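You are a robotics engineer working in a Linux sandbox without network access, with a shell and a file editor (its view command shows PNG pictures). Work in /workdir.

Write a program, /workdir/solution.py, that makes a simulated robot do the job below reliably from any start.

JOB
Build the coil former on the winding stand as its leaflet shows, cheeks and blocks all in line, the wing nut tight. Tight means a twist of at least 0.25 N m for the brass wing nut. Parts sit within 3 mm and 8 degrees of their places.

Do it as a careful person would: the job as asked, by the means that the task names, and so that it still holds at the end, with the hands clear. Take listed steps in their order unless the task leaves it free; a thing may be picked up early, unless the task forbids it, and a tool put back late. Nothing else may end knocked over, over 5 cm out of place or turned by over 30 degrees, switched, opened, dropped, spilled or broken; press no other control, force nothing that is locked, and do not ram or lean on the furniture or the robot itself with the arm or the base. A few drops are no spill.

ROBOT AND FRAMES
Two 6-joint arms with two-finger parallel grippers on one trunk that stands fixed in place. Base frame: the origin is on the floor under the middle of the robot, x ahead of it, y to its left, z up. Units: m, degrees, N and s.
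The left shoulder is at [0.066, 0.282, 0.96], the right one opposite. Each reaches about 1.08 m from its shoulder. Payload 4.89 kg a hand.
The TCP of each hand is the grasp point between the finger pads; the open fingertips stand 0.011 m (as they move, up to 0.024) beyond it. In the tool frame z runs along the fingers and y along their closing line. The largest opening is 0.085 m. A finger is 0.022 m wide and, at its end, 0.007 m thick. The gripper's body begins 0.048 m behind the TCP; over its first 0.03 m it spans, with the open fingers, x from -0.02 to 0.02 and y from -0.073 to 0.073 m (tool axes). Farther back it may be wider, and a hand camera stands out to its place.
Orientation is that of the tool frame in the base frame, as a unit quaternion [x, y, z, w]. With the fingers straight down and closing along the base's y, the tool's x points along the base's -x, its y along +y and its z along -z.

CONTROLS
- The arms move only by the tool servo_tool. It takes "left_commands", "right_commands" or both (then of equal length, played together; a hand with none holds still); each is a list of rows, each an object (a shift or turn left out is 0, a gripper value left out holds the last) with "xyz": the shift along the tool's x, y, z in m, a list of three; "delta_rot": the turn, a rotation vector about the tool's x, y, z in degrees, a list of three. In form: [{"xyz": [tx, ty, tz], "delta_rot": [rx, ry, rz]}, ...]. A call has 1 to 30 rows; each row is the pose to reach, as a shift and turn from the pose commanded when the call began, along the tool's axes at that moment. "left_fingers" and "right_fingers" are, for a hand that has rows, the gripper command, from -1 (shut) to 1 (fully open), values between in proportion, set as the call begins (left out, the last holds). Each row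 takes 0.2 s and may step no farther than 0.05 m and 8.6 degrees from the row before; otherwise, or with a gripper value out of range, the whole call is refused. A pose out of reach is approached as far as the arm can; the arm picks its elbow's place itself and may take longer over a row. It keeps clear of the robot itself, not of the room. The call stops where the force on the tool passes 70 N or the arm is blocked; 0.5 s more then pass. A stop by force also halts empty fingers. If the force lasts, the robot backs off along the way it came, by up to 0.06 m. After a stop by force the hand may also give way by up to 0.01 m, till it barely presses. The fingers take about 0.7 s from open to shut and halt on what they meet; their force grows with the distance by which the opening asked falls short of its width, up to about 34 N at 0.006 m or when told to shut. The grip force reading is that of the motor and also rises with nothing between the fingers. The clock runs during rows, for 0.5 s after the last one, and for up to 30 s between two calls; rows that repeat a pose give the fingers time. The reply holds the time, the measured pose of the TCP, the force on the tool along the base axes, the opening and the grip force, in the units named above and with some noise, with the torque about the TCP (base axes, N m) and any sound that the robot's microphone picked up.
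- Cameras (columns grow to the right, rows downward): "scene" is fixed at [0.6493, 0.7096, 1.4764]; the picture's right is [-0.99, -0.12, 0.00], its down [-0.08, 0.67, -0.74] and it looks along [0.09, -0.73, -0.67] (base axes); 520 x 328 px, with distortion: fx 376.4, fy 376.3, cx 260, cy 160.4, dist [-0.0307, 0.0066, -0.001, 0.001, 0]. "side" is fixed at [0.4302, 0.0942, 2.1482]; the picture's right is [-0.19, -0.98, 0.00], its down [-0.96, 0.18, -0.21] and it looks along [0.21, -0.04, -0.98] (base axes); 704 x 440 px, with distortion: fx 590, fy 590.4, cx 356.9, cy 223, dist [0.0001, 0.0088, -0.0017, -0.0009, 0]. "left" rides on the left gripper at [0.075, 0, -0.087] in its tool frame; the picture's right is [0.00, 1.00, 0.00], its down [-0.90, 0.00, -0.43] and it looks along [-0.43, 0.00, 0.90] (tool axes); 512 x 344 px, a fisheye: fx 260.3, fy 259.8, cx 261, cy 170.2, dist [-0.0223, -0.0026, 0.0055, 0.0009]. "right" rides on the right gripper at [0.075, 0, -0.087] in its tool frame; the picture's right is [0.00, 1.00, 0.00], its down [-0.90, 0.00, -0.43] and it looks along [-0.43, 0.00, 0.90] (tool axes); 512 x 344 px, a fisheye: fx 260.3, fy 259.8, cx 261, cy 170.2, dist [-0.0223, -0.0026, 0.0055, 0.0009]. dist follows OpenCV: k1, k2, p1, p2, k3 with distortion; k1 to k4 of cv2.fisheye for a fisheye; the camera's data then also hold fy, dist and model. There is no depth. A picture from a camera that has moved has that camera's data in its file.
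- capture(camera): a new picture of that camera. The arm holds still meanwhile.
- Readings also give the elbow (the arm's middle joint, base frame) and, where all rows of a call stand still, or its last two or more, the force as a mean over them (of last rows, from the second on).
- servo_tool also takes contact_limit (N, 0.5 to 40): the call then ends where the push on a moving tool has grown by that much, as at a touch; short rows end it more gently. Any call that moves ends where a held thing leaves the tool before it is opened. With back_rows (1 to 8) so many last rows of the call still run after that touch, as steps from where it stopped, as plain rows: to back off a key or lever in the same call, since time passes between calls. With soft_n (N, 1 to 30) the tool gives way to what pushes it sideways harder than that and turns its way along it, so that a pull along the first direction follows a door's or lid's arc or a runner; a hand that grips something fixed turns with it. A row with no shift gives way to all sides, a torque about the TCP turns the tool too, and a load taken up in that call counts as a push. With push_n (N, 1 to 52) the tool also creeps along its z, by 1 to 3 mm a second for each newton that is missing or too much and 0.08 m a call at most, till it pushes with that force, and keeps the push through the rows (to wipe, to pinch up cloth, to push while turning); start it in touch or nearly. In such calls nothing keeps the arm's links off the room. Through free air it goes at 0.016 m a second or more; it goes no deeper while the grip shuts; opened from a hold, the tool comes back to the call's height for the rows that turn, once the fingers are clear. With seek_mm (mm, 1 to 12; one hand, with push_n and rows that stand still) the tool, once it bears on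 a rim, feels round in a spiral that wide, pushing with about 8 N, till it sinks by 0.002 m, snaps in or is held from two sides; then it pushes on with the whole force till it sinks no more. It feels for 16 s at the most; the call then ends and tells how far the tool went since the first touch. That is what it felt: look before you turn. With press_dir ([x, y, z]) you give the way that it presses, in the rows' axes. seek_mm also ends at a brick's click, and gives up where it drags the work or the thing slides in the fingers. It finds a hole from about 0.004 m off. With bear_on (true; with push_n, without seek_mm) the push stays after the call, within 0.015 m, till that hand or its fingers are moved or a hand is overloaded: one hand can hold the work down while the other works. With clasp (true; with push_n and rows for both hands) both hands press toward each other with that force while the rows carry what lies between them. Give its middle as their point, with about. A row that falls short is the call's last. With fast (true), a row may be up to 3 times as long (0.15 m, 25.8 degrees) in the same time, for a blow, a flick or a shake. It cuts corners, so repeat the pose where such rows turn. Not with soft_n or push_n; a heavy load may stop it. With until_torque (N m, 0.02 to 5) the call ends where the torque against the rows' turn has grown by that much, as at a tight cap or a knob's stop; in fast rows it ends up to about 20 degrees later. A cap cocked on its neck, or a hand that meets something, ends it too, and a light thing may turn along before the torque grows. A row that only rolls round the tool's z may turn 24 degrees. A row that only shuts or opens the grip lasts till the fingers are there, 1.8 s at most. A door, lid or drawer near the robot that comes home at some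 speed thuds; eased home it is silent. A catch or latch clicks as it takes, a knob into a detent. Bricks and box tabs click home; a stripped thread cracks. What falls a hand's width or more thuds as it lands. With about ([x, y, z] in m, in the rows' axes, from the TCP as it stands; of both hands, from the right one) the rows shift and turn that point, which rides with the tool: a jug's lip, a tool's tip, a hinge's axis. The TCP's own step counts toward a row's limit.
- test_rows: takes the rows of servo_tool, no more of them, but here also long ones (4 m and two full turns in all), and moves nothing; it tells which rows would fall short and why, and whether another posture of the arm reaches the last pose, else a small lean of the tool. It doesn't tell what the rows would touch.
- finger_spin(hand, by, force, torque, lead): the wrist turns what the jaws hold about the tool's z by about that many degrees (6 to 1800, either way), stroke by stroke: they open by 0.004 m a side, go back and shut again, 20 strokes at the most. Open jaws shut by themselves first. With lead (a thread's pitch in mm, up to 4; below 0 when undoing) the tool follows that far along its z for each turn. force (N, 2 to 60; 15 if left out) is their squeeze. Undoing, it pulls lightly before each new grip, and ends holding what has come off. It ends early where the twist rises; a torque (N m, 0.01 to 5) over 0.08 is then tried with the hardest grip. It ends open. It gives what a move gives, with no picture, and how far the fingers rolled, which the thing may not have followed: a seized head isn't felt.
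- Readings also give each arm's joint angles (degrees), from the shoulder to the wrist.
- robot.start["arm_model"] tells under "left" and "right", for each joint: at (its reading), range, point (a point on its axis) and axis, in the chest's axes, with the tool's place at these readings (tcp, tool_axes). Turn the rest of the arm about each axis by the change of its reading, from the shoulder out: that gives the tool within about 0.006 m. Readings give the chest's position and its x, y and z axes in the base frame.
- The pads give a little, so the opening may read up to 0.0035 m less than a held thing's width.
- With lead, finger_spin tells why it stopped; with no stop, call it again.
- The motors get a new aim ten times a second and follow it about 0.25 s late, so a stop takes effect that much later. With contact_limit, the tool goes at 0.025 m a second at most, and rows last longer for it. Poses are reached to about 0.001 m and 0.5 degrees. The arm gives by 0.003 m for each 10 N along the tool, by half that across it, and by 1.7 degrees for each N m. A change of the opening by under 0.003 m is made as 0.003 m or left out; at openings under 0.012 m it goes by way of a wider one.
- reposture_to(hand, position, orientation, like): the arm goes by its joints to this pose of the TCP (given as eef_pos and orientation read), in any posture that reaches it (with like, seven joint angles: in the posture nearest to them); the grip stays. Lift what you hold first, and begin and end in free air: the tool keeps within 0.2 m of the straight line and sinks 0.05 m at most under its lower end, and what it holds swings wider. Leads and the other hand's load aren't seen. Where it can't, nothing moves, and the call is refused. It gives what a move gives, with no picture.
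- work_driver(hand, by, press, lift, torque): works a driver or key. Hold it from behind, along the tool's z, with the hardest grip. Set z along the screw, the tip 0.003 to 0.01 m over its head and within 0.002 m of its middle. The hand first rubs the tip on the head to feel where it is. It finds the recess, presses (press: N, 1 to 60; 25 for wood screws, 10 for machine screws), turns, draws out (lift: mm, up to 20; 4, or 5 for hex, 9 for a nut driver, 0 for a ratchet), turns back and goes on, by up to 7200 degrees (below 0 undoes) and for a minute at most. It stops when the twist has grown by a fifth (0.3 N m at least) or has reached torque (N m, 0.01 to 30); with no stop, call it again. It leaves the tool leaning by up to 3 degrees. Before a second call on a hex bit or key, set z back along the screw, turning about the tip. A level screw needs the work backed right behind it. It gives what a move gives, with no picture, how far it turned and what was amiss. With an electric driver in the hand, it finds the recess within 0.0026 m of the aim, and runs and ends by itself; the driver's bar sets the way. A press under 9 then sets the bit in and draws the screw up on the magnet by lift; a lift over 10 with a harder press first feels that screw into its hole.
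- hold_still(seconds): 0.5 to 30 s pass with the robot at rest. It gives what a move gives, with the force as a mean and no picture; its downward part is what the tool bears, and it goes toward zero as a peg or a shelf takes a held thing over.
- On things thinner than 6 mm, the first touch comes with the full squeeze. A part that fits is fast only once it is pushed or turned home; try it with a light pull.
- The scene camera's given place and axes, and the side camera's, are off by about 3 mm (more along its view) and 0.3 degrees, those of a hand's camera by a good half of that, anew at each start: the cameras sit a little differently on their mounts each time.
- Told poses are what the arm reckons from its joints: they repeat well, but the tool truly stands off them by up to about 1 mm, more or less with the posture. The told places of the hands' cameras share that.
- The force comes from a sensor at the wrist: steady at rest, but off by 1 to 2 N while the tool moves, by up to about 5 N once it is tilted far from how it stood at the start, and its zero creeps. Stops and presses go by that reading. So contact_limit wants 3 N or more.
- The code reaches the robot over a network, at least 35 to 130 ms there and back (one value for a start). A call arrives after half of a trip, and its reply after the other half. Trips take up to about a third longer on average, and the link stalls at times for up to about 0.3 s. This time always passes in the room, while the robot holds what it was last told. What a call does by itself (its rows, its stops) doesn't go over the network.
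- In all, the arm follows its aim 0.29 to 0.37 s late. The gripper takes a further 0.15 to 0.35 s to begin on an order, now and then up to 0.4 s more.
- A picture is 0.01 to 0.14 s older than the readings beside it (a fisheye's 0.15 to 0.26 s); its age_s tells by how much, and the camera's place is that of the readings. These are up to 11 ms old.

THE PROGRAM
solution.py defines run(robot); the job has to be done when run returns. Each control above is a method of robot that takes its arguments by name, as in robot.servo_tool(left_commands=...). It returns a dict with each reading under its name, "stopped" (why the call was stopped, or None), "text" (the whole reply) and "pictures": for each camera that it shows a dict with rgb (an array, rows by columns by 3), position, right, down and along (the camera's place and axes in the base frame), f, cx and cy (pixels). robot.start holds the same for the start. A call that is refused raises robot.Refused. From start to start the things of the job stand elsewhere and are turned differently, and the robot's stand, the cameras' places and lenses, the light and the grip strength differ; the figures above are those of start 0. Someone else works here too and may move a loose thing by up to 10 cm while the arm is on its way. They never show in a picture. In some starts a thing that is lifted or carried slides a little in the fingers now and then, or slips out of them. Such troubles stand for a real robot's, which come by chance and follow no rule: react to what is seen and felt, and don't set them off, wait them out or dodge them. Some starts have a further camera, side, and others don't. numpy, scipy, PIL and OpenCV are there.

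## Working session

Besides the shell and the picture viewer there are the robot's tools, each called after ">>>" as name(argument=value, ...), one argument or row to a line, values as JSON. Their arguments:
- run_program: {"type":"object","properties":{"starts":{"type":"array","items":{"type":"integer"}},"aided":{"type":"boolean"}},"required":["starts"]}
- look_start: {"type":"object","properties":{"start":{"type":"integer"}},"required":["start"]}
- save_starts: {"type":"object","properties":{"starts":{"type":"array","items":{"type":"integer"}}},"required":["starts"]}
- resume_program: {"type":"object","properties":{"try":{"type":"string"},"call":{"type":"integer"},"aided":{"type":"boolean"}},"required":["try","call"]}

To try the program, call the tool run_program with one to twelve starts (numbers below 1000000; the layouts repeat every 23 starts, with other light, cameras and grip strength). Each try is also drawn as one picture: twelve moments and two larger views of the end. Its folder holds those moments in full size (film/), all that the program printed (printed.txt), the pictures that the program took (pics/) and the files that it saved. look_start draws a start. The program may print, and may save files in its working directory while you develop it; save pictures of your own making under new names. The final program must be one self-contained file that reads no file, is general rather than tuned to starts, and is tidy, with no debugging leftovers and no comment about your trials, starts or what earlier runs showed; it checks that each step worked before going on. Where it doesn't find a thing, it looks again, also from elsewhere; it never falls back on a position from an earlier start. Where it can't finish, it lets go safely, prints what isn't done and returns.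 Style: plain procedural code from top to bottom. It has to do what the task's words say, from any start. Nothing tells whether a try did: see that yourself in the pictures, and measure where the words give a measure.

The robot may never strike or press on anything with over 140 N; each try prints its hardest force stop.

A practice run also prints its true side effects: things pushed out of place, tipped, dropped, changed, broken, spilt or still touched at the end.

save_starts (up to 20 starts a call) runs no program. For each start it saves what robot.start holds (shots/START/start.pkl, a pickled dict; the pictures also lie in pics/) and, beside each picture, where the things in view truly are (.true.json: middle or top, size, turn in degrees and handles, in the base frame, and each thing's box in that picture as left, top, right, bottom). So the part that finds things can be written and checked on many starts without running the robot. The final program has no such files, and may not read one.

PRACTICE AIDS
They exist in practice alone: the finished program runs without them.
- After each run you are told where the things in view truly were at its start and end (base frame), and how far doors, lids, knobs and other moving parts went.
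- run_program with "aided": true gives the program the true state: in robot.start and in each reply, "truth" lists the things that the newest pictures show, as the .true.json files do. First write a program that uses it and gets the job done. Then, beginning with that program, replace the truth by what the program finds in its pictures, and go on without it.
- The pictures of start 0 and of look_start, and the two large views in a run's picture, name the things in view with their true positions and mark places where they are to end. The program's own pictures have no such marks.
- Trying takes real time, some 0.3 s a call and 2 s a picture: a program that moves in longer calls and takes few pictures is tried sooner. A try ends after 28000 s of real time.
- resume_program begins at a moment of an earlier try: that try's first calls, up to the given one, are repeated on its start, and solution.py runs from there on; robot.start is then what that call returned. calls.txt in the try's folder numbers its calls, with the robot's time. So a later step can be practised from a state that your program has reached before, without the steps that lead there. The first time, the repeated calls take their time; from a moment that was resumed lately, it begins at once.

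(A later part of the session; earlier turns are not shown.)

```bash
cd /workdir && ls && wc -l src/*.py && cat build.sh && cat src/1_shapes.py src/2_vision.py
```

```text
__pycache__
b_feat.py
b_make.py
b_show.py
b_view.py
both.sh
build.sh
cal.pkl
dev.py
devtail.py
e1.py
e2.py
e3.py
e4.py
e5.py
ed.py
jobs.pkl
layouts.pkl
lib0.py
ls_true.py
mkres.py
mont.py
pics
runs
shots
show.py
solution.py
src
src_v1
src_v2
start0
t.py
t_cal.py
t_cover.py
t_hand.py
t_loose.py
t_nutfit.py
t_nutfit2.py
t_onstand.py
t_plan.py
t_recheck.py
t_survey.py
t_sv2.py
tr.sh
v
vis0.py
x1.py
x_drop.py
x_res.py
  214 src/1_shapes.py
  259 src/2_vision.py
  234 src/3_arms.py
  177 src/4_search.py
  177 src/5_plan.py
  221 src/6_job.py
   88 src/7_nut.py
   43 src/8_run.py
 1413 total
#!/bin/bash
cd /workdir
if [ "$1" = final ]; then cat src/[0-9]*.py | grep -v '# DEV$' > solution.py; else cat src/[0-9]*.py devtail.py $1 > solution.py; fi
python3 -m py_compile solution.py && wc -l solution.py
"""Build the coil former: thread cheeks, blocks and collar onto the arbor, then tighten the wing nut.

Poses are 4 x 4 matrices in the base frame. A thing's origin is the middle of its underside and
its x runs along its length. Lengths are in metres and angles in degrees.
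"""
import functools
import itertools

import cv2
import numpy as np
from numpy.linalg import inv, norm
from scipy import ndimage
from scipy.spatial import ConvexHull
from scipy.spatial.transform import Rotation

UP = np.array([0.0, 0.0, 1.0])
LEVEL = np.array([1.0, 1.0, 0.0])
BENCH = 0.73                # height of the bench top
BOARD = 0.007               # thickness of the parts board
RIBS = 0.018                # height of the board's ribs
PLATE = 0.0495              # height of the stand's plate, where the stack begins
SHOULDER = 0.107            # height at which the square arbor ends and the stud begins
STUD = 0.130                # height of the stud's end
LEAD_IN = 0.002             # the nut sinks this far onto the stud before its thread takes
PITCH = 0.0015
SPAN = 0.054                # width of the nut across its wings
WING_TIP = 0.0195           # height at which the nut is widest
NUT = 'wing nut'
STACK = ['first large cheek', 'large block', 'second large cheek', 'medium block',
         'medium cheek', 'small block', 'small cheek', 'collar']
PARTS = STACK + [NUT]


# ---------------------------------------------------------------- geometry

def shift(offset):
    pose = np.eye(4)
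    pose[:3, 3] = offset
    return pose


def turn(x=0.0, y=0.0, z=0.0):
    """The pose that turns by this rotation vector."""
    pose = np.eye(4)
    pose[:3, :3] = cv2.Rodrigues(np.radians([x, y, z], dtype=float))[0]
    return pose


def turn_of(pose):
    return Rotation.from_matrix(pose[:3, :3]).as_rotvec(degrees=True)


def about(point, motion):
    """The same motion, made about a point."""
    return shift(point) @ motion @ shift(-np.asarray(point))


def apply(pose, points):
    return np.asarray(points, float) @ pose[:3, :3].T + pose[:3, 3]


def is_near(one, two, distance, angle):
    return norm((one - two)[:3, 3]) < distance and norm(turn_of(inv(one) @ two)) < angle


def unit(vectors):
    return vectors / (norm(vectors, axis=-1, keepdims=True) + 1e-12)


def heading(vector):
    return np.degrees(np.arctan2(vector[1], vector[0]))


def tilt_of(pose):
    return np.degrees(np.arccos(np.clip(pose[2, 2], -1, 1)))


def wrap(angle, period=360):
    return (angle + period / 2) % period - period / 2


def rectangle(length, width):
    return np.array([[1, 1], [-1, 1], [-1, -1], [1, -1]]) * [length / 2, width / 2]


def oval(length, width):
    angle = (np.arange(32) + 0.5) * np.pi / 16
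    return np.c_[np.cos(angle) * width + np.sign(np.cos(angle)) * (length - width), np.sin(angle) * width] / 2


def prism(ring, low, high):
    """A convex solid, given by its two rims."""
    return np.array([np.c_[ring, np.full(len(ring), level)] for level in (low, high)])


def along_ring(ring, spacing):
    """Evenly spaced points round a closed polygon, and its direction at each."""
    sides = np.roll(ring, -1, axis=0) - ring
    ends = np.r_[0, np.cumsum(norm(sides, axis=1))]
    count = max(8, round(ends[-1] / spacing))
    way = (np.arange(count) + 0.5) * ends[-1] / count
    side = np.searchsorted(ends, way) - 1
    return ring[side] + unit(sides[side]) * (way - ends[side])[:, None], unit(sides[side])


# ---------------------------------------------------------------- what the things look like

def make_shape(colour, solids, holes=(), period=180, rests=(np.eye(4),), painted=None):
    """A thing's solids, the ways it can rest, and sample points on its rims and on the seams between them.

    The first `painted` solids have the colour. A turn by `period` leaves the thing the same.
    """
    size = np.ptp(np.vstack([solid.reshape(-1, 3) for solid in solids]), axis=0)
    edges = []
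    for number, (low, high) in enumerate(list(solids) + list(holes)):
        rise = high[0] - low[0]
        hole = number >= len(solids)
        for ring, to_other in [(high, -rise), (low, rise)]:
            for point, tangent in zip(*along_ring(ring, max(0.001, size.max() / 60))):
                outward = unit(np.cross(tangent, rise)) * (-1 if hole else 1)
                edges.append((point, tangent, outward, to_other, number, hole, False))
        if not hole and norm(rise) > 0.009:
            sides = unit(np.cross(np.roll(low, -1, axis=0) - low, rise))
            edges += [(low[at] + rise * share, unit(rise), sides[at], sides[at - 1] * 1e-6, number, False, True)
                      for at in range(len(low)) for share in np.linspace(0.15, 0.85, 5)]
    shape = dict(zip(('point', 'tangent', 'outward', 'to_other', 'solid', 'hole', 'seam'), map(np.array, zip(*edges))))
    return dict(shape, colour=colour, solids=solids, holes=holes, period=period, rests=rests, size=size,
                painted=painted or len(solids), faces=[faces_of(solid) for solid in solids])


def faces_of(solid):
    return np.unique(ConvexHull(solid.reshape(-1, 3)).equations.round(7), axis=0)


def former_part(colour, length, width, height, rests):
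    return make_shape(colour, [prism(oval(length, width), 0, height)],
                      [prism(rectangle(0.0126, 0.0126), 0, height)], rests=rests)


def on_side(width, height):
    return shift(UP * width / 2) @ turn(x=90) @ shift(UP * -height / 2)


def cheek(length, width):
    return former_part('red', length, width, 0.005, [shift(UP * level) for level in (RIBS, BOARD, 0)])


def block(length, width):
    return former_part('wood', length, width, 0.013, [np.eye(4), on_side(width, 0.013)])


def wing_nut():
    outline = np.array([[9, 2.4], [14.8, 3.4], [22.8, 11.6], [26.8, 19.3],
                        [25.2, 24.7], [21.5, 27.7], [14.8, 24.4], [8.3, 12.3]]) / 1000
    wing = apply(turn(x=90), prism(outline, -0.0024, 0.0024))
    on_tips = shift(UP * 0.0092) @ turn(x=118) @ shift(UP * -0.014)
    return make_shape('brass', [prism(oval(0.023, 0.023), 0, 0.012), wing, apply(turn(z=180), wing)],
                      [prism(oval(0.01, 0.01), 0, 0.012)], period=360,
                      rests=[on_side(0.023, 0.028), on_tips, np.eye(4)])


LEAFLET_FACE = turn(x=60)
SHAPES = {
    'first large cheek': cheek(0.1203, 0.0574),
    'second large cheek': cheek(0.1203, 0.0574),
    'medium cheek': cheek(0.1004, 0.0484),
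    'small cheek': cheek(0.0804, 0.0394),
    'large block': block(0.1029, 0.0436),
    'medium block': block(0.0849, 0.0347),
    'small block': block(0.0670, 0.0257),
    'collar': make_shape('grey', [prism(oval(0.0275, 0.0275), 0, 0.010)],
                         [prism(oval(0.0116, 0.0116), 0, 0.010)], rests=[np.eye(4), on_side(0.0275, 0.010)]),
    NUT: wing_nut(),
    'stand': make_shape('blue', [prism(rectangle(0.126, 0.087), 0, 0.008),
                                 prism(rectangle(0.089, 0.039), PLATE - 0.005, PLATE),
                                 prism(rectangle(0.012, 0.012), PLATE, SHOULDER - 0.003),
                                 prism(oval(0.0088, 0.0088), SHOULDER, STUD)], painted=1),
    'leaflet': make_shape('grey', [apply(LEAFLET_FACE, prism(rectangle(0.42, 0.305) + [0, 0.1525], -1e-4, 0))]),
    'board': make_shape('warm', [prism(rectangle(0.28, 0.2), 0, BOARD)]),
    'spool': make_shape('grey', [prism(oval(0.072, 0.072), 0.063, 0.066)], period=1),
    'blue carton': make_shape('blue', [prism(rectangle(0.044, 0.044), 0, 0.017)], period=90),
    'red carton': make_shape('pink', [prism(rectangle(0.038, 0.038), 0, 0.020)], period=90),
}
STACK_TOP = PLATE + sum(SHAPES[part]['size'][2] for part in STACK)
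RIB_SOLIDS = [prism(rectangle(0.059, 0.024) + [x, y], 0, RIBS) for x in (-0.08, 0.08) for y in (-0.055, 0.055)]
MARGINS = {'leaflet': 0.02, 'spool': 0.01, 'blue carton': 0.004, 'red carton': 0.004}
CAMERA = shift([0.075, 0, -0.087]) @ turn(y=-25.4)


def tip_depth(gap):
    """How far the fingertips stand beyond the TCP: the fingers swing on links."""
    return np.sqrt(0.0575 ** 2 - (gap / 2 - 0.0056) ** 2) - 0.033


def jaw_solids(gap):
    """Pads, finger links and palm in the tool frame."""
    y, z = gap / 2, tip_depth(gap)
    profiles = [(0.022, [(y, z), (y + 0.0075, z), (y + 0.0075, z - 0.038), (y, z - 0.038)]),
                (0.015, [(y + 0.007, z - 0.003), (y + 0.013, z - 0.008), (y + 0.018, z - 0.04), (y + 0.007, z - 0.04)]),
                (0.027, [(y, z - 0.036), (y + 0.018, z - 0.036), (y + 0.036, z - 0.044), (y + 0.03, z - 0.058)]),
                (0.039, [(y + 0.002, z - 0.04), (y + 0.015, z - 0.042), (0.02, -0.08), (0.007, -0.075)]),
                (0.027, [(y + 0.02, z - 0.048), (y + 0.036, z - 0.044), (0.075, -0.07), (0.06, -0.095)]),
                (0.040, [(0, -0.05), (0.025, -0.05), (0.04, -0.095), (0, -0.095)])]
    half = [prism(np.array(ring), -width / 2, width / 2)[..., [2, 0, 1]] for width, ring in profiles]
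    return half + [solid * [1, -1, 1] for solid in half]


def wrist_solids():
    """The gripper's housing, its plug box, the hand camera and the wrist in the tool frame."""
    return [prism(oval(0.08, 0.08), -0.19, -0.085), prism(oval(0.1, 0.1), -0.3, -0.19),
            prism(rectangle(0.022, 0.044) - [0.047, 0], -0.13, -0.083),
            apply(CAMERA, prism(rectangle(0.03, 0.03), -0.028, 0))]


# ---------------------------------------------------------------- pictures

def project(view, points):
    """The pixels at which points show."""
    x, y, z = np.moveaxis(apply(inv(view['pose']), points), -1, 0)
    k = np.r_[view.get('dist', []), np.zeros(5)]
    if view.get('model') == 'fisheye':
        radius = np.hypot(x, y) + 1e-12
        angle = np.arctan2(radius, z)
        scale = angle * np.polyval([k[3], k[2], k[1], k[0], 1], angle ** 2) / radius
        u, v = x * scale, y * scale
    else:
        x, y = x / np.maximum(z, 0.01), y / np.maximum(z, 0.01)
        square = np.minimum(x * x + y * y, 2)
        scale = np.polyval([k[4], k[1], k[0], 1], square)
        u = x * scale + 2 * k[2] * x * y + k[3] * (square + 2 * x * x)
        v = y * scale + 2 * k[3] * x * y + k[2] * (square + 2 * y * y)
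    return np.stack([view['f'] * u + view['cx'], view.get('fy', view['f']) * v + view['cy']], axis=-1)


def sample(image, pixels, outside=0):
    pixels = pixels.astype(np.float32)
    return cv2.remap(image, pixels[..., 0], pixels[..., 1], cv2.INTER_LINEAR, borderValue=outside)


def filled(size, outlines):
    """A mask of the convex hulls of these sets of pixels."""
    mask = np.zeros(size, np.uint8)
    for outline in outlines:
        corners = np.round(np.clip(outline, -5000, 5000).reshape(-1, 2) * 16).astype(np.int32)
        cv2.fillConvexPoly(mask, cv2.convexHull(corners), 1, shift=4)
    return mask > 0


def best_first(scored):
    return sorted(scored, key=lambda item: -item[0])


def ramp(value, low, high):
    return np.clip((value - low) / (high - low), 0, 1)


def colour_maps(rgb, clear):
    """How well each pixel fits each material. The green bench serves as the reference for light and cast."""
    red, green, blue = np.moveaxis(np.log(cv2.GaussianBlur(rgb, (0, 0), 0.8) + 6), -1, 0)
    tones = np.stack([red - green, green - blue, (red + green + blue) / 3])
    greenness = cv2.blur(np.minimum(green - red + 0.04, green - blue - 0.04), (11, 11))
    bench = clear & (greenness > np.percentile(greenness[clear], 96) - 0.035)
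    redder, yellower, brighter = tones - np.median(tones[:, bench], axis=1)[:, None, None]
    warmer = redder + yellower
    return {'red': ramp(redder, 0.35, 0.55) * ramp(redder - yellower, 0.15, 0.35),
            'pink': ramp(redder, 0.15, 0.3) * ramp(redder - yellower, 0.15, 0.3),
            'wood': ramp(warmer + 0.4 * np.maximum(brighter, 0), 0.15, 0.4) * ramp(yellower, -0.08, 0.02)
            * ramp(redder - yellower, 0.4, 0.25) * ramp(brighter, -0.5, 0.25),
            'brass': ramp(warmer + 0.3 * np.maximum(brighter, 0), 0.12, 0.4) * ramp(redder - yellower, 0.4, 0.2),
            'warm': ramp(warmer + 0.3 * np.maximum(brighter, 0), 0.12, 0.3) * ramp(yellower, -0.14, -0.06),
            'grey': ramp(redder - yellower, 0.1, 0.2) * ramp(abs(warmer + 0.04), 0.28, 0.14),
            'blue': ramp(-warmer, 0.25, 0.5)}


def make_view(picture, blockers=(), correction=np.eye(4)):
    """A picture with its camera's pose, the pixels that no blocker covers, and its colour maps."""
    told = shift(picture['position'])
    told[:3, :3] = Rotation.from_matrix(np.array([picture[key] for key in ('right', 'down', 'along')]).T).as_matrix()
    view = dict(picture, pose=told @ correction, rgb=np.asarray(picture['rgb'], np.float32))
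    covered = filled(view['rgb'].shape[:2], [project(view, solid) for solid in blockers])
    if view.get('model') == 'fisheye':
        rows, columns = np.indices(covered.shape)
        covered |= np.hypot(columns - view['cx'], rows - view['cy']) > view['f']
    view['clear'] = ndimage.binary_erosion(~covered, iterations=3)
    view['colours'] = colour_maps(view['rgb'], view['clear'])
    return view


def template(shape, pose, sight, level, cell):
    """What a thing covers of a level plane, seen along `sight`, as a filter: its colour inside, none around."""
    half = int((norm(shape['size'][:2]) / 2 + 0.015) / cell) + 4

    def cover(solids):
        points = [apply(pose, solid) for solid in solids]
        return filled((2 * half + 1,) * 2,
                      [(p - sight * (p[..., 2:] - level) / sight[2])[..., :2] / cell + half for p in points])

    body = cover(shape['solids'][:shape['painted']])
    hole = cover([hole[1] for hole in shape['holes'] if pose[2, 2] > 0.9])
    inside = body & ~hole
    around = ndimage.binary_dilation(body, iterations=3) & ~cover(shape['solids']) | ndimage.binary_erosion(hole)
    return (inside / max(inside.sum(), 1) - around / max(around.sum(), 1)).astype(np.float32)


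def sightings(view, shape, centre, radius, count):
    """The best few places within a radius where a thing's colour has its outline, as (match, pose)."""
    cell = max(np.clip(shape['size'][1] / 18, 0.0015, 0.008), radius / 200)
    level = min(0.01, shape['size'][2] / 2) + shape['solids'][0][..., 2].min()
    steps = np.arange(-radius - shape['size'][0], radius + shape['size'][0], cell)
    x, y = np.meshgrid(centre[0] + steps, centre[1] + steps)
    colour = np.where(view['clear'], view['colours'][shape['colour']], 0.3).astype(np.float32)
    sight = np.array([centre[0], centre[1], BENCH]) - view['pose'][:3, 3]
    found = []
    for rest in shape['rests']:
        height = level + (rest[2, 3] if rest[2, 2] > 0.9 else 0)
        plan = sample(colour, project(view, np.stack([x, y, np.full_like(x, BENCH + height)], axis=-1)), 0.3)
        poses = [turn(z=yaw) @ rest for yaw in range(0, shape['period'], 10)]
        matches = np.array([cv2.filter2D(plan, -1, template(shape, pose, sight, height, cell)) for pose in poses])
        best = matches.max(axis=0) * (np.hypot(x - centre[0], y - centre[1]) < radius)
        for _ in range(count):
            at = np.unravel_index(best.argmax(), best.shape)
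            found.append((best[at], shift([x[at], y[at], BENCH]) @ poses[matches[:, at[0], at[1]].argmax()]))
            best[np.hypot(x - x[at], y - y[at]) < shape['size'][0] / 2 + 0.01] = 0
    return [sighting for sighting in found if sighting[0] > 0.25]


def in_sight(view, points):
    return sample(view['clear'].view(np.uint8), project(view, points)[None])[0] > 0


def hidden(points, eye, faces, margin):
    """Which points a convex solid hides from the eye."""
    near = points @ faces[:, :3].T + faces[:, 3] - margin
    far = faces[:, :3] @ eye + faces[:, 3] - margin
    crossing = near / np.where(abs(near - far) > 1e-12, near - far, 1e-12)
    enters = np.where(near > 0, np.where(far > 0, 2, crossing), 0).max(axis=1)
    leaves = np.where((near <= 0) & (far > 0), crossing, 1).min(axis=1)
    return enters < leaves


def outline_of(view, shape, pose):
    """A thing's edge points in sight, the way along each edge in the picture, and how much each point counts:
    for a fit, and as evidence. As evidence each of its four sides, and its hole, weighs the same however short."""
    eye = apply(inv(pose), view['pose'][:3, 3])
    sight = unit(eye - shape['point'])
    end_shows = (sight * shape['to_other']).sum(axis=1) < 0
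    side_shows = (sight * shape['outward']).sum(axis=1) > 0
    shows = np.where(shape['seam'], end_shows == side_shows, end_shows | side_shows & ~shape['hole'])
    for number, faces in enumerate(shape['faces']):
        others = shows & (shape['solid'] != number)
        shows[others] = ~hidden((shape['point'] + sight * 0.002)[others], eye, faces, 0.0005)
    points = apply(pose, shape['point'][shows])
    pixels = project(view, points)
    along, to_other = (project(view, points + shape[key][shows] @ pose[:3, :3].T * scale) - pixels
                       for key, scale in (('tangent', 1e-4), ('to_other', 1)))
    across = unit(along)[:, ::-1] * [1, -1]
    depth = abs((to_other * across).sum(axis=1))
    counts = np.select([shape['seam'], end_shows], [0.6, 1.0], 0.3)[shows]
    counts *= np.where(side_shows[shows] & (depth > 0.5) & (depth < 3.5), 0.2, 1) * in_sight(view, points)

    outward = across.T * np.sign(((pixels - pixels.mean(axis=0)) * across).sum(axis=1))
    lengthwise = heading(project(view, apply(pose, [0.01, 0, 0])) - project(view, pose[:3, 3]))
    side = np.round((heading(outward) - lengthwise) / 90).astype(int) % 4
    side = np.where(shape['hole'][shows], 4 + side % 2, side)
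    return points, unit(along), counts, counts / (np.bincount(side, counts)[side] + 1)


def find_edges(view, shape, pose, reach):
    """For each point of an outline: the point, the edge found within `reach` pixels of it, the way across that
    edge, how distinct the edge is, and how much the point counts for a fit and as evidence."""
    points, along, counts, worth = outline_of(view, shape, pose)
    pixels, across = project(view, points), along[:, ::-1] * [1, -1]
    steps = np.arange(-reach - 1.5, reach + 1.6, 0.5)
    line = pixels[:, None] + across[:, None] * steps[:, None]
    profile = np.mean([sample(view['rgb'], line + along[:, None] * side) for side in (-1.5, -0.5, 0.5, 1.5)], axis=0)
    slope = 2 * norm(ndimage.gaussian_filter1d(profile, 1.2, axis=1, order=1, mode='nearest'), axis=2)
    before, middle, after = slope[:, :-2], slope[:, 1:-1], slope[:, 2:]
    peaks = middle * ((middle >= before) & (middle > after) & (abs(steps[1:-1]) <= reach))
    at = np.arange(len(points)), (peaks * np.exp(-(steps[1:-1] / reach) ** 2)).argmax(axis=1)
    fine = (before[at] - after[at]) / np.minimum(before[at] - 2 * middle[at] + after[at], -1e-6)
    offset = steps[at[1] + 1] + np.clip(fine, -1, 1) / 4
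    distinct = ramp(peaks[at] / (profile.mean(axis=(1, 2)) + 30), 0.02, 0.08)
    return points, pixels + across * offset[:, None], across, distinct, counts, worth


def fit(views, shape, pose, spread, axes=np.eye(3), lens_spread=(1e-7,) * 6, reaches=(6, 4, 3, 2, 1.5)):
    """Move a thing till its rims lie on the pictures' edges.

    `spread` tells how far it may be off along and about `axes`; `lens_spread` tells the same of the
    camera on its mount. Returns the share of the rims that was seen, the pose, and the camera's correction.
    """
    stiffness = np.r_[spread, lens_spread] ** -2.0
    pivot = apply(pose, UP * min(shape['size'][2] / 2, 0.02))
    change = np.zeros(12)

    def current():
        motion = shift(axes @ change[:3]) @ about(pivot, turn(*axes @ change[3:6]))
        correction = shift(change[6:9]) @ turn(*change[9:])
        return motion @ pose, correction, [dict(view, pose=view['pose'] @ correction) for view in views]

    for reach in reaches:
        found_at, _, cameras = current()
        edges = [find_edges(view, shape, found_at, reach) for view in cameras]
        for _ in range(3):
            moved, _, cameras = current()
            normal, pull, seen, expected = np.diag(stiffness), stiffness * change, 0.0, 0.0
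            for view, (points, pixels, across, distinct, counts, worth) in zip(cameras, edges):
                points = apply(moved @ inv(found_at), points)
                misses = ((project(view, points + np.eye(4)[:, None, 1:] * 1e-5) - pixels) * across).sum(axis=2)
                miss, slope = misses[0], (misses[1:] - misses[0]).T / 1e-5
                lens, eye = view['pose'][:3, :3], view['pose'][:3, 3]
                rows = np.c_[slope @ axes, np.radians(np.cross(points - pivot, slope)) @ axes,
                             -slope @ lens, -np.radians(np.cross(points - eye, slope)) @ lens]
                weight = counts * distinct / (1 + (2.5 * miss / reach) ** 2) ** 2
                normal = normal + rows.T @ (rows * weight[:, None])
                pull = pull + rows.T @ (weight * miss)
                seen += (worth * distinct * ramp(abs(miss), 1.3, 0.6)).sum()
                expected += worth.sum()
            change -= np.linalg.solve(normal, pull)
    return seen / max(expected, 3.5), *current()[:2]


def colour_share(view, shape, pose, scale=0.8):
    """How much of a thing at this pose has its colour; with a scale over 1, how much of what is round it."""
    points = np.vstack([scale * solid.reshape(-1, 3) + (1 - scale) * solid.mean(axis=(0, 1))
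                        for solid in shape['solids']])
    return sample(view['colours'][shape['colour']], project(view, apply(pose, points))[None]).mean()


RESTING = (0.02, 0.02, 0.0001, 0.1, 0.1, 20)
LOOSE = (0.02, 0.02, 0.01, 12, 12, 20)


def apart(found):
    """Of finds that lie together, only the best."""
    found = best_first(found)
    return [(score, pose) for rank, (score, pose) in enumerate(found)
            if all(norm((pose - better)[:2, 3]) > 0.025 for _, better in found[:rank])]


def recognise(view, shape, centre, radius):
    """The few places within a radius where a thing most likely rests, as (score, pose).

    Its first way of resting is the likeliest.
    """
    results = []
    for _, rough in apart(sightings(view, shape, centre, radius, 5))[:7]:
        for match, guess in sightings(view, shape, rough[:3, 3], 0.03, 1):
            seen, pose, _ = fit([view], shape, guess, RESTING)
            usual = abs(tilt_of(pose) - tilt_of(shape['rests'][0])) < 10
            results.append((seen ** 2 * ramp(match, 0.15, 0.5) * (1 if usual else 0.8), pose))
    return apart(results)


def find_leaflet(views, stand):
    """The leaflet is a white sheet that leans back and faces the stand, with bench round its foot."""
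    inside = [(x, y, 0) for x in (-0.2, -0.1, 0, 0.1, 0.2) for y in (0.01, 0.05, 0.1, 0.28)]
    below = [(x, -0.012, 0) for x in (-0.18, -0.09, 0, 0.09, 0.18)]
    beside = [(x, y, 0) for x in (-0.228, 0.228) for y in (0.01, 0.04, 0.07, 0.1)]
    probes = apply(LEAFLET_FACE, inside + below + beside)
    weights = np.r_[np.full(len(inside), 0.06), np.full(len(below + beside), -0.1)]
    places = np.array(list(itertools.product(np.arange(-0.3, 0.3, 0.02), np.arange(0.08, 0.36, 0.012), [0])))
    found = []
    for yaw in range(0, 360, 4):
        facing = shift(stand[:3, 3]) @ turn(z=yaw)
        points = apply(facing, places[:, None] + probes)
        match = sum(sample((view['colours']['grey'] - 0.5) * view['clear'], project(view, points)) @ weights
                    for view in views)
        found.append((match.max(), facing @ shift(places[match.argmax()])))
    fits = [fit(views, SHAPES['leaflet'], pose, RESTING, reaches=(8, 6, 4, 3))[:2] for _, pose in best_first(found)[:20]]
    return best_first(fits)[0]
```

```bash
cd /workdir && cat src/3_arms.py src/4_search.py
```

```text
# ---------------------------------------------------------------- the arms and the room round them

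SIDES = {'left': 1, 'right': -1}
DOWN = turn(y=180)          # fingers down, hand camera on the robot's side
WIDEST = 0.085


def arm_base(hand):
    return np.array([0.06, 0.42 * SIDES[hand], 0.96])


def other(hand):
    return 'left' if hand == 'right' else 'right'


def posture(hand, tool):
    """For a pose of the tool: the reach to spare, the roll of the wrist, and the corners of the arm."""
    wrist = apply(tool, UP * -0.242) - arm_base(hand)
    swing = heading(wrist) + SIDES[hand] * np.degrees(np.arcsin(0.134 / max(norm(wrist[:2]), 0.134)))
    out, across = turn(z=swing)[:3, :2].T
    link = unit(np.cross(tool[:3, 2], across))
    end = wrist - 0.1 * link
    stretch = np.hypot(end @ out, end[2])
    rise = np.arctan2(end[2], end @ out) + np.arccos(min(1, (stretch ** 2 + 0.425 ** 2 - 0.392 ** 2) / 0.85 / stretch))
    elbow, inward = 0.425 * (out * np.cos(rise) + UP * np.sin(rise)), -0.13 * SIDES[hand] * across
    corners = arm_base(hand) + np.array([inward, elbow + inward, elbow, end - inward, end, wrist])
    return 0.817 - stretch, -heading(-link @ tool[:3, :3]), corners


def pointing(hand, position, direction, roll):
    """The pose whose fingers point this way, with the wrist at this roll."""
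    level = unit(np.cross(direction, [-1, 0, 0]))
    tool = shift(position)
    tool[:3, :3] = np.c_[np.cross(level, direction), level, direction]
    return tool @ turn(z=roll - posture(hand, tool)[1])


def outward(hand, point):
    return unit((point - arm_base(hand)) * LEVEL)


def leaning(hand, point, angle):
    """The turn that leans a hand at this point back toward its shoulder."""
    return turn(*np.cross(outward(hand, point), UP) * angle)


def within_reach(hand, tool):
    for _ in range(3):
        tool = shift(outward(hand, tool[:3, 3]) * min(0, posture(hand, tool)[0] - 0.004)) @ tool
    return tool


def skin(solids, spacing):
    """Points all over the sides of these solids."""
    return np.vstack([along_ring(low + (high - low) * share, spacing)[0] for low, high in solids
                      for share in np.linspace(0, 1, 2 + int(norm(high[0] - low[0]) / spacing))]
                     + [solid.reshape(-1, 3) for solid in solids])


@functools.cache
def hand_skin(gap):
    return np.vstack([skin(jaw_solids(gap), 0.008), skin(wrist_solids(), 0.02)])


def hull_of(points, margin=0.0):
    return faces_of(points) - [0, 0, 0, margin], points.min(axis=0) - margin, points.max(axis=0) + margin


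def obstacles(job, without=()):
    """Convex hulls round all known things. They reach down to the floor, so the way up from a free pose is free."""
    hulls = [hull_of(prism(rectangle(0.42, 1.2), 0.6, 0.82).reshape(-1, 3))]
    for name in job['places'].keys() - set(without):
        for solid in SHAPES[name]['solids'] + RIB_SOLIDS * (name == 'board'):
            points = apply(job['places'][name], solid.reshape(-1, 3))
            hulls.append(hull_of(np.vstack([points, points * LEVEL]), MARGINS.get(name, 0)))
    return hulls


def clearance(hulls, points, radius=0.0):
    """The room that balls of this radius have, up to 0.04."""
    room = 0.04
    for faces, low, high in hulls:
        near = points[((points > low - radius - room) & (points < high + radius + room)).all(axis=1)]
        if len(near):
            room = min(room, (near @ faces[:, :3].T + faces[:, 3]).max(axis=1).min() - radius)
    return room


def room_round(hulls, hand, tool, points):
    """The room that the arm, and these points that ride with the tool, have."""
    corners = posture(hand, tool)[2]
    links = np.linspace(corners[:-1], corners[1:], 9).reshape(-1, 3)
    lowest = min(links[:, 2].min() - 0.07, apply(tool, points[points[:, 2] < -0.04])[:, 2].min())
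    return min(clearance(hulls, apply(tool, points)), clearance(hulls, links, 0.07), lowest - BENCH)


def strain(hulls, hand, tool, gap):
    """How awkward a pose is; infinite where the arm cannot take it or would touch something."""
    spare, roll, corners = posture(hand, tool)
    if spare < 0.004 or abs(roll) > 170 or norm((corners[-1] - arm_base(hand))[:2]) < 0.3:
        return np.inf
    room = room_round(hulls, hand, tool, hand_skin(round(gap, 3)))
    if room < 0.002:
        return np.inf
    return 3 * ramp(room, 0.012, 0.002) ** 2 + ramp(spare, 0.025, 0.004) + ramp(abs(roll), 140, 170)


# ---------------------------------------------------------------- moving

def reading(job, hand, name):
    return np.array(job['readings'][f'{hand}_{name}'])


def tool_of(job, hand):
    tool = shift(reading(job, hand, 'eef_pos'))
    tool[:3, :3] = Rotation.from_quat(reading(job, hand, 'orientation')).as_matrix()
    return tool


def gap_of(job, hand):
    return float(reading(job, hand, 'finger_gap'))


def follow(job, hand, poses, gap=None, **options):
    """Go through these poses, a row each. False where the robot stopped on the way."""
    if gap is not None:
        options[f'{hand}_fingers'] = float(np.clip(2 * gap / WIDEST - 1, -1, 1))
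    for first in range(0, len(poses) - (len(poses) > 1), 29):
        steps = inv(tool_of(job, hand)) @ np.array(poses[first:first + 30])
        options[f'{hand}_commands'] = [{'xyz': step[:3, 3].tolist(), 'delta_rot': turn_of(step).tolist()}
                                       for step in steps]
        job['readings'].update(job['robot'].servo_tool(**options))
        if job['readings']['stopped']:
            return False
    return True


def go_straight(job, hand, goal, stride=0.02, **options):
    start = tool_of(job, hand)
    way, angle = (goal - start)[:3, 3], turn_of(inv(start) @ goal)
    count = 1 + int(max(norm(way) / stride, norm(angle) / 7))
    poses = [shift(way * share) @ start @ turn(*angle * share) for share in np.arange(1, count + 1) / count]
    return follow(job, hand, [within_reach(hand, pose) for pose in poses], **options)


def raise_by(job, hand, height, stride=0.02, **options):
    return go_straight(job, hand, shift(UP * height) @ tool_of(job, hand), stride, **options)


def set_gap(job, hand, gap):
    follow(job, hand, [tool_of(job, hand)] * 3, gap)
    return gap_of(job, hand)


def leg(hand, start, goal):
    """Rows from one pose to another that keep the wrist within its range."""
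    rolls = posture(hand, start)[1], posture(hand, goal)[1]
    poses = [start]
    for share in np.linspace(0, 1, 121)[1:]:
        blend = start + (goal - start) * share
        poses.append(pointing(hand, blend[:3, 3], unit(blend[:3, 2]), rolls[0] + (rolls[1] - rolls[0]) * share))
    rows = [start]
    for pose, following in zip(poses[1:], poses[2:]):
        step = inv(rows[-1]) @ following
        if norm(step[:3, 3]) > 0.035 or norm(turn_of(step)) > 7.5:
            rows.append(pose)
    return [within_reach(hand, row) for row in rows[1:] + [goal]]


def route(job, hand, goal, gap):
    """Rows to a goal: straight where that is free, else over the things or nearer to the robot."""
    start, hulls = tool_of(job, hand), obstacles(job)
    points = hand_skin(round(max(gap or 0, gap_of(job, hand)), 3))
    if job['held']:
        name, held = job['held']
        points = np.vstack([points, apply(held, skin(SHAPES[name]['solids'], 0.008))])
    wanted = min(0.02, *(room_round(hulls, hand, end, points) - 0.002 for end in (start, goal)))
    routes = []
    for back, level in itertools.product((0, 0.12, 0.24), (0, 0.83, 0.92, 0.98, 1.08)):
        corners = [shift(UP * max(0, level - end[2, 3])) @ end for end in (start, goal)]
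        if back:
            corners[1:1] = [shift(outward(hand, corner[:3, 3]) * -back) @ corner for corner in corners]
        rows = []
        for begin, end in itertools.pairwise([start] + corners + [goal]):
            if not np.allclose(begin, end):
                rows += rows[-1:] + leg(hand, begin, end)
        room = min([min(room_round(hulls, hand, row, points), apply(row, points)[:, 2].min() - BENCH)
                    for row in rows], default=wanted)
        if room >= wanted:
            return rows
        routes.append((room, rows))
    room, rows = max(routes, key=lambda item: item[0])
    if room < min(wanted, 0.002):
        raise RuntimeError(f'the {hand} hand finds no free way')
    return rows


def travel(job, hand, goal, gap=None):
    """Move a hand through free air, with the other one out of the way. It halts where it loses what it holds."""
    if job['working'] == other(hand):
        park(job, other(hand))
    job['working'] = hand
    if not follow(job, hand, route(job, hand, goal, gap), gap) and 'left the tool' not in job['readings']['stopped']:
        raise RuntimeError(f"the {hand} hand was {job['readings']['stopped']}")


def park(job, hand):
    """Draw a hand back and up, to where its camera overlooks the bench."""
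    place = np.array([0.52, 0.33 * SIDES[hand], 1.17])
    travel(job, hand, shift(place) @ turn(z=-30 * SIDES[hand]) @ turn(y=-30) @ DOWN, WIDEST)
    job['working'] = None


def look(job, camera):
    """A new picture. It is older than its readings, so the arm first gets time to settle."""
    job['readings'].update(job['robot'].hold_still(seconds=0.5))
    picture = job['robot'].capture(camera=camera)['pictures'][camera]
    if camera not in SIDES:
        return make_view(picture)
    jaws = [apply(tool_of(job, camera), solid) for solid in jaw_solids(gap_of(job, camera))]
    return make_view(picture, jaws, job['lenses'][camera])


def viewpoint(job, hand, target, distance, yaws):
    """A free pose from which a hand's camera sees a point, as nearly upright as can be; None if there is none."""
    hulls = obstacles(job)
    for lean, yaw in itertools.product((0, 12, 24, 36), yaws):
        facing = leaning(hand, target, lean) @ turn(z=yaw) @ DOWN
        tool = shift(target - apply(facing @ CAMERA @ turn(y=8), UP * distance)) @ facing
        if strain(hulls, hand, tool, WIDEST) < 0.8:
            return tool
    return None


# ---------------------------------------------------------------- finding things

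def yaws_near(yaw):
    return [yaw + change for change in (0, 30, -30, 60, -60, 90, -90, 130, -130)]


def hands_for(point):
    return sorted(SIDES, key=lambda hand: norm(point - arm_base(hand)))


def look_at(job, target, distance, hands=None, yaw=0):
    """A picture of a point from the first hand that can get there; None if none can."""
    for hand in hands or hands_for(target):
        tool = viewpoint(job, hand, target, distance, yaws_near(yaw))
        if tool is not None:
            travel(job, hand, tool, WIDEST)
            return look(job, hand)
    return None


def find_stand(job):
    """Find the stand, and the tall things behind it, from high above."""
    for hand in SIDES:
        raise_by(job, hand, 1.17 - tool_of(job, hand)[2, 3], 0.04)
        park(job, hand)
    for roll in (25, -50, 0):
        views = [look(job, camera) for camera in job['robot'].start['pictures']]
        score, stand = best_first(agreed(views, SHAPES['stand'], (0.75, 0), 0.55) + [(0, None)])[0]
        if score > 0.6:
            job['places'].update(stand=stand, leaflet=find_leaflet(views, stand)[1])
            assign(job, views, ['spool'])
            return
        for hand in SIDES:
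            go_straight(job, hand, tool_of(job, hand) @ turn(z=roll * SIDES[hand]))
    raise RuntimeError('the winding stand is nowhere to be seen')


def agreed(views, shape, centre, radius):
    """Places of a thing, best first; what other pictures see at the same place adds to a place's score."""
    places = []
    for score, pose in best_first(item for view in views for item in recognise(view, shape, centre, radius)):
        same = [place for place in places if norm((place[1] - pose)[:2, 3]) < 0.02]
        if not same:
            places.append([score, pose, 0.5])
        else:
            same[0][0] += score * same[0][2]
            same[0][2] /= 2
    return best_first((score, pose) for score, pose, _ in places)


def measure_stand(job, hand):
    """Look at the bare stand from several sides, mostly with the stud's end between the open fingers.

    That tells where the stand is for this arm, and how the camera sits on its mount.
    """
    stand, hulls = job['places']['stand'], obstacles(job)
    end = apply(stand, UP * STUD)
    tools = [shift(end + UP * 0.012) @ turn(z=heading(stand[:, 0]) + yaw) @ turn(y=tilt) @ DOWN
             for yaw, tilt in itertools.product((0, 90, 180, 270), (-28, 28))]
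    tools = sorted(tools, key=lambda tool: -posture(hand, tool)[0])
    tools = [tool for tool in tools if strain(hulls, hand, tool, WIDEST) < 1][:4]
    tools += [viewpoint(job, hand, end, 0.12, yaws_near(yaw)) for yaw in (-90, 90)]
    views = []
    for tool in sorted((tool for tool in tools if tool is not None), key=lambda tool: posture(hand, tool)[1]):
        travel(job, hand, tool, WIDEST)
        views.append(look(job, hand))
    if len(views) >= 3:
        seen, stand, lens = fit(views, SHAPES['stand'], stand, (0.02, 0.02, 0.0002, 0.02, 0.02, 20),
                                lens_spread=(0.001, 0.001, 0.002, 0.15, 0.15, 0.15),
                                reaches=(16, 12, 8, 6, 4, 3, 2, 2, 1.5))
        if seen > 0.45:
            job['places']['stand'], job['stands'][hand], job['lenses'][hand] = stand, stand, lens


def corners_of(name, pose):
    return apply(pose, np.vstack([solid.reshape(-1, 3) for solid in SHAPES[name]['solids']]))


def foot_of(name, pose):
    return corners_of(name, pose)[:, 2].min()


def is_taken(job, name, pose):
    """Whether another thing is known to be at this place. Only parts may lie partly on one another."""
    for thing in job['places'].keys() - {name, 'board'} if name != 'board' else ():
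        (x, y, _), (length, width, _) = apply(inv(job['places'][thing]), pose[:3, 3]), SHAPES[thing]['size']
        if thing == 'leaflet':
            taken = y > -0.005 and abs(x) < length / 2 + 0.005 + y / 4
        elif name in PARTS:
            taken = norm((pose - job['places'][thing])[:2, 3]) < 0.012 + min(width, SHAPES[name]['size'][1]) / 2
        else:
            taken = abs(x) < length / 2 + 0.01 and abs(y) < width / 2 + 0.01 and tilt_of(job['places'][thing]) < 45
        if taken:
            return True
    return False


def past_the_stack(job, view):
    """The same view without the pixels that the stand's top, the stack on it and the other tall things cover."""
    tall = job['places'].keys() & {'stand', 'spool', 'blue carton', 'red carton', *job['mounted']}
    solids = [apply(job['places'][name], solid) for name in tall for solid in SHAPES[name]['solids'][name == 'stand':]]
    outlines = [project(view, solid) for solid in solids if apply(inv(view['pose']), solid)[..., 2].max() > 0]
    return dict(view, clear=view['clear'] & ~ndimage.binary_dilation(filled(view['clear'].shape, outlines), iterations=3))


def recheck(job, view, name, near, radius):
    """Find a part in a close picture. Where it is not seen to rest flat, it may lean on something.

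    A place where it is not already known to lie has to fit all the better.
    """
    shape, view, known = SHAPES[name], past_the_stack(job, view), job['places'].get(name, np.eye(4))
    guesses = [near] + [pose for _, pose in sightings(view, shape, near[:3, 3], radius, 1 if radius < 0.05 else 4)]
    flat = best_first(fit([view], shape, pose, RESTING)[:2] for pose in guesses if not is_taken(job, name, pose))
    fits = list(flat)
    for _, guess in flat[:4] if flat and flat[0][0] < 0.88 else ():
        for tilt in ((0, 0), (16, 0), (-16, 0), (0, 9), (0, -9)):
            seen, pose, _ = fit([view], shape, guess @ turn(*tilt), LOOSE, reaches=(12, 9, 6, 6, 4, 3, 2, 1.5))
            fits.append((seen - 0.08, next((rest for _, rest in flat if is_near(rest, pose, 0.005, 5)), pose)))
    for seen, pose in sorted(fits, key=lambda item: 0.3 * colour_share(view, shape, item[1], 1.5) - item[0]):
        enough = 0.55 if norm((pose - known)[:3, 3]) < 0.008 else 0.62 if name == NUT else 0.7
        say(f'  recheck {name} seen {seen:.2f} of {enough} colour {colour_share(view, shape, pose):.2f} round {colour_share(view, shape, pose, 1.5):.2f}', brief(pose), len(fits)) if seen > 0.45 else 0  # DEV
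        if (seen > enough and -0.004 < foot_of(name, pose) - BENCH < RIBS + 0.008
                and colour_share(view, shape, pose) > 0.3 and not is_taken(job, name, pose)):
            job['places'][name] = pose
            return True
    return False


def lies_still(job, hand, name):
    """Look from just above a part whether it is still there, unless the stack hides it from this side."""
    view, pose = look(job, hand), job['places'][name]
    return (recheck(job, view, name, pose, 0.03)
            or in_sight(past_the_stack(job, view), corners_of(name, pose)).mean() < 0.35)


def assign(job, views, names):
    """Give each of these things its best place in the pictures that no other thing has.

    A part counts as found only where it is seen plainly, or seen again from close by.
    """
    centre, views = job['places']['stand'][:3, 3], [past_the_stack(job, view) for view in views]
    found = [(score, name, pose) for name in names for score, pose in agreed(views, SHAPES[name], centre, 0.58)]
    for score, name, pose in best_first(found):
        if name in job['places'] or is_taken(job, name, pose):
            continue
        if score > (1.0 if name in PARTS else 0.5):
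            job['places'][name] = pose
        elif name in PARTS and score > 0.3:
            view = look_at(job, pose[:3, 3], 0.26)
            if view:
                recheck(job, view, name, pose, 0.03)


def survey(job):
    """Find all loose things afresh, from more and more places while a part is missing."""
    middle = shift([-0.07, 0, 0]) @ job['places']['stand']
    names = [name for name in SHAPES if name not in ['stand', 'leaflet', 'spool'] + job['mounted']]
    views = []
    for spots in (((0.27, 0), (0, 0), (-0.24, 0)), ((-0.2, 0.14), (-0.2, -0.12), (0.2, -0.12), (0.2, 0.14))):
        targets = sorted((apply(middle, [x, y, 0]) for x, y in spots), key=lambda target: target[1])
        views += filter(None, [look_at(job, target, 0.4) for target in targets])
        job['places'] = {name: pose for name, pose in job['places'].items() if name not in names}
        assign(job, views, names)
        if all(name in job['places'] for name in PARTS):
            return


def relocate(job, name, near):
    """Look for a part that is not where it was: round that place from three sides, then all over the bench."""
    job['places'].pop(name, None)
    for distance, yaw in ((0.26, 0), (0.2, 100), (0.2, -100)):
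        view = look_at(job, near[:3, 3] * LEVEL + UP * BENCH, distance, yaw=yaw)
        if view and recheck(job, view, name, near, 0.14):
            return
    survey(job)
```

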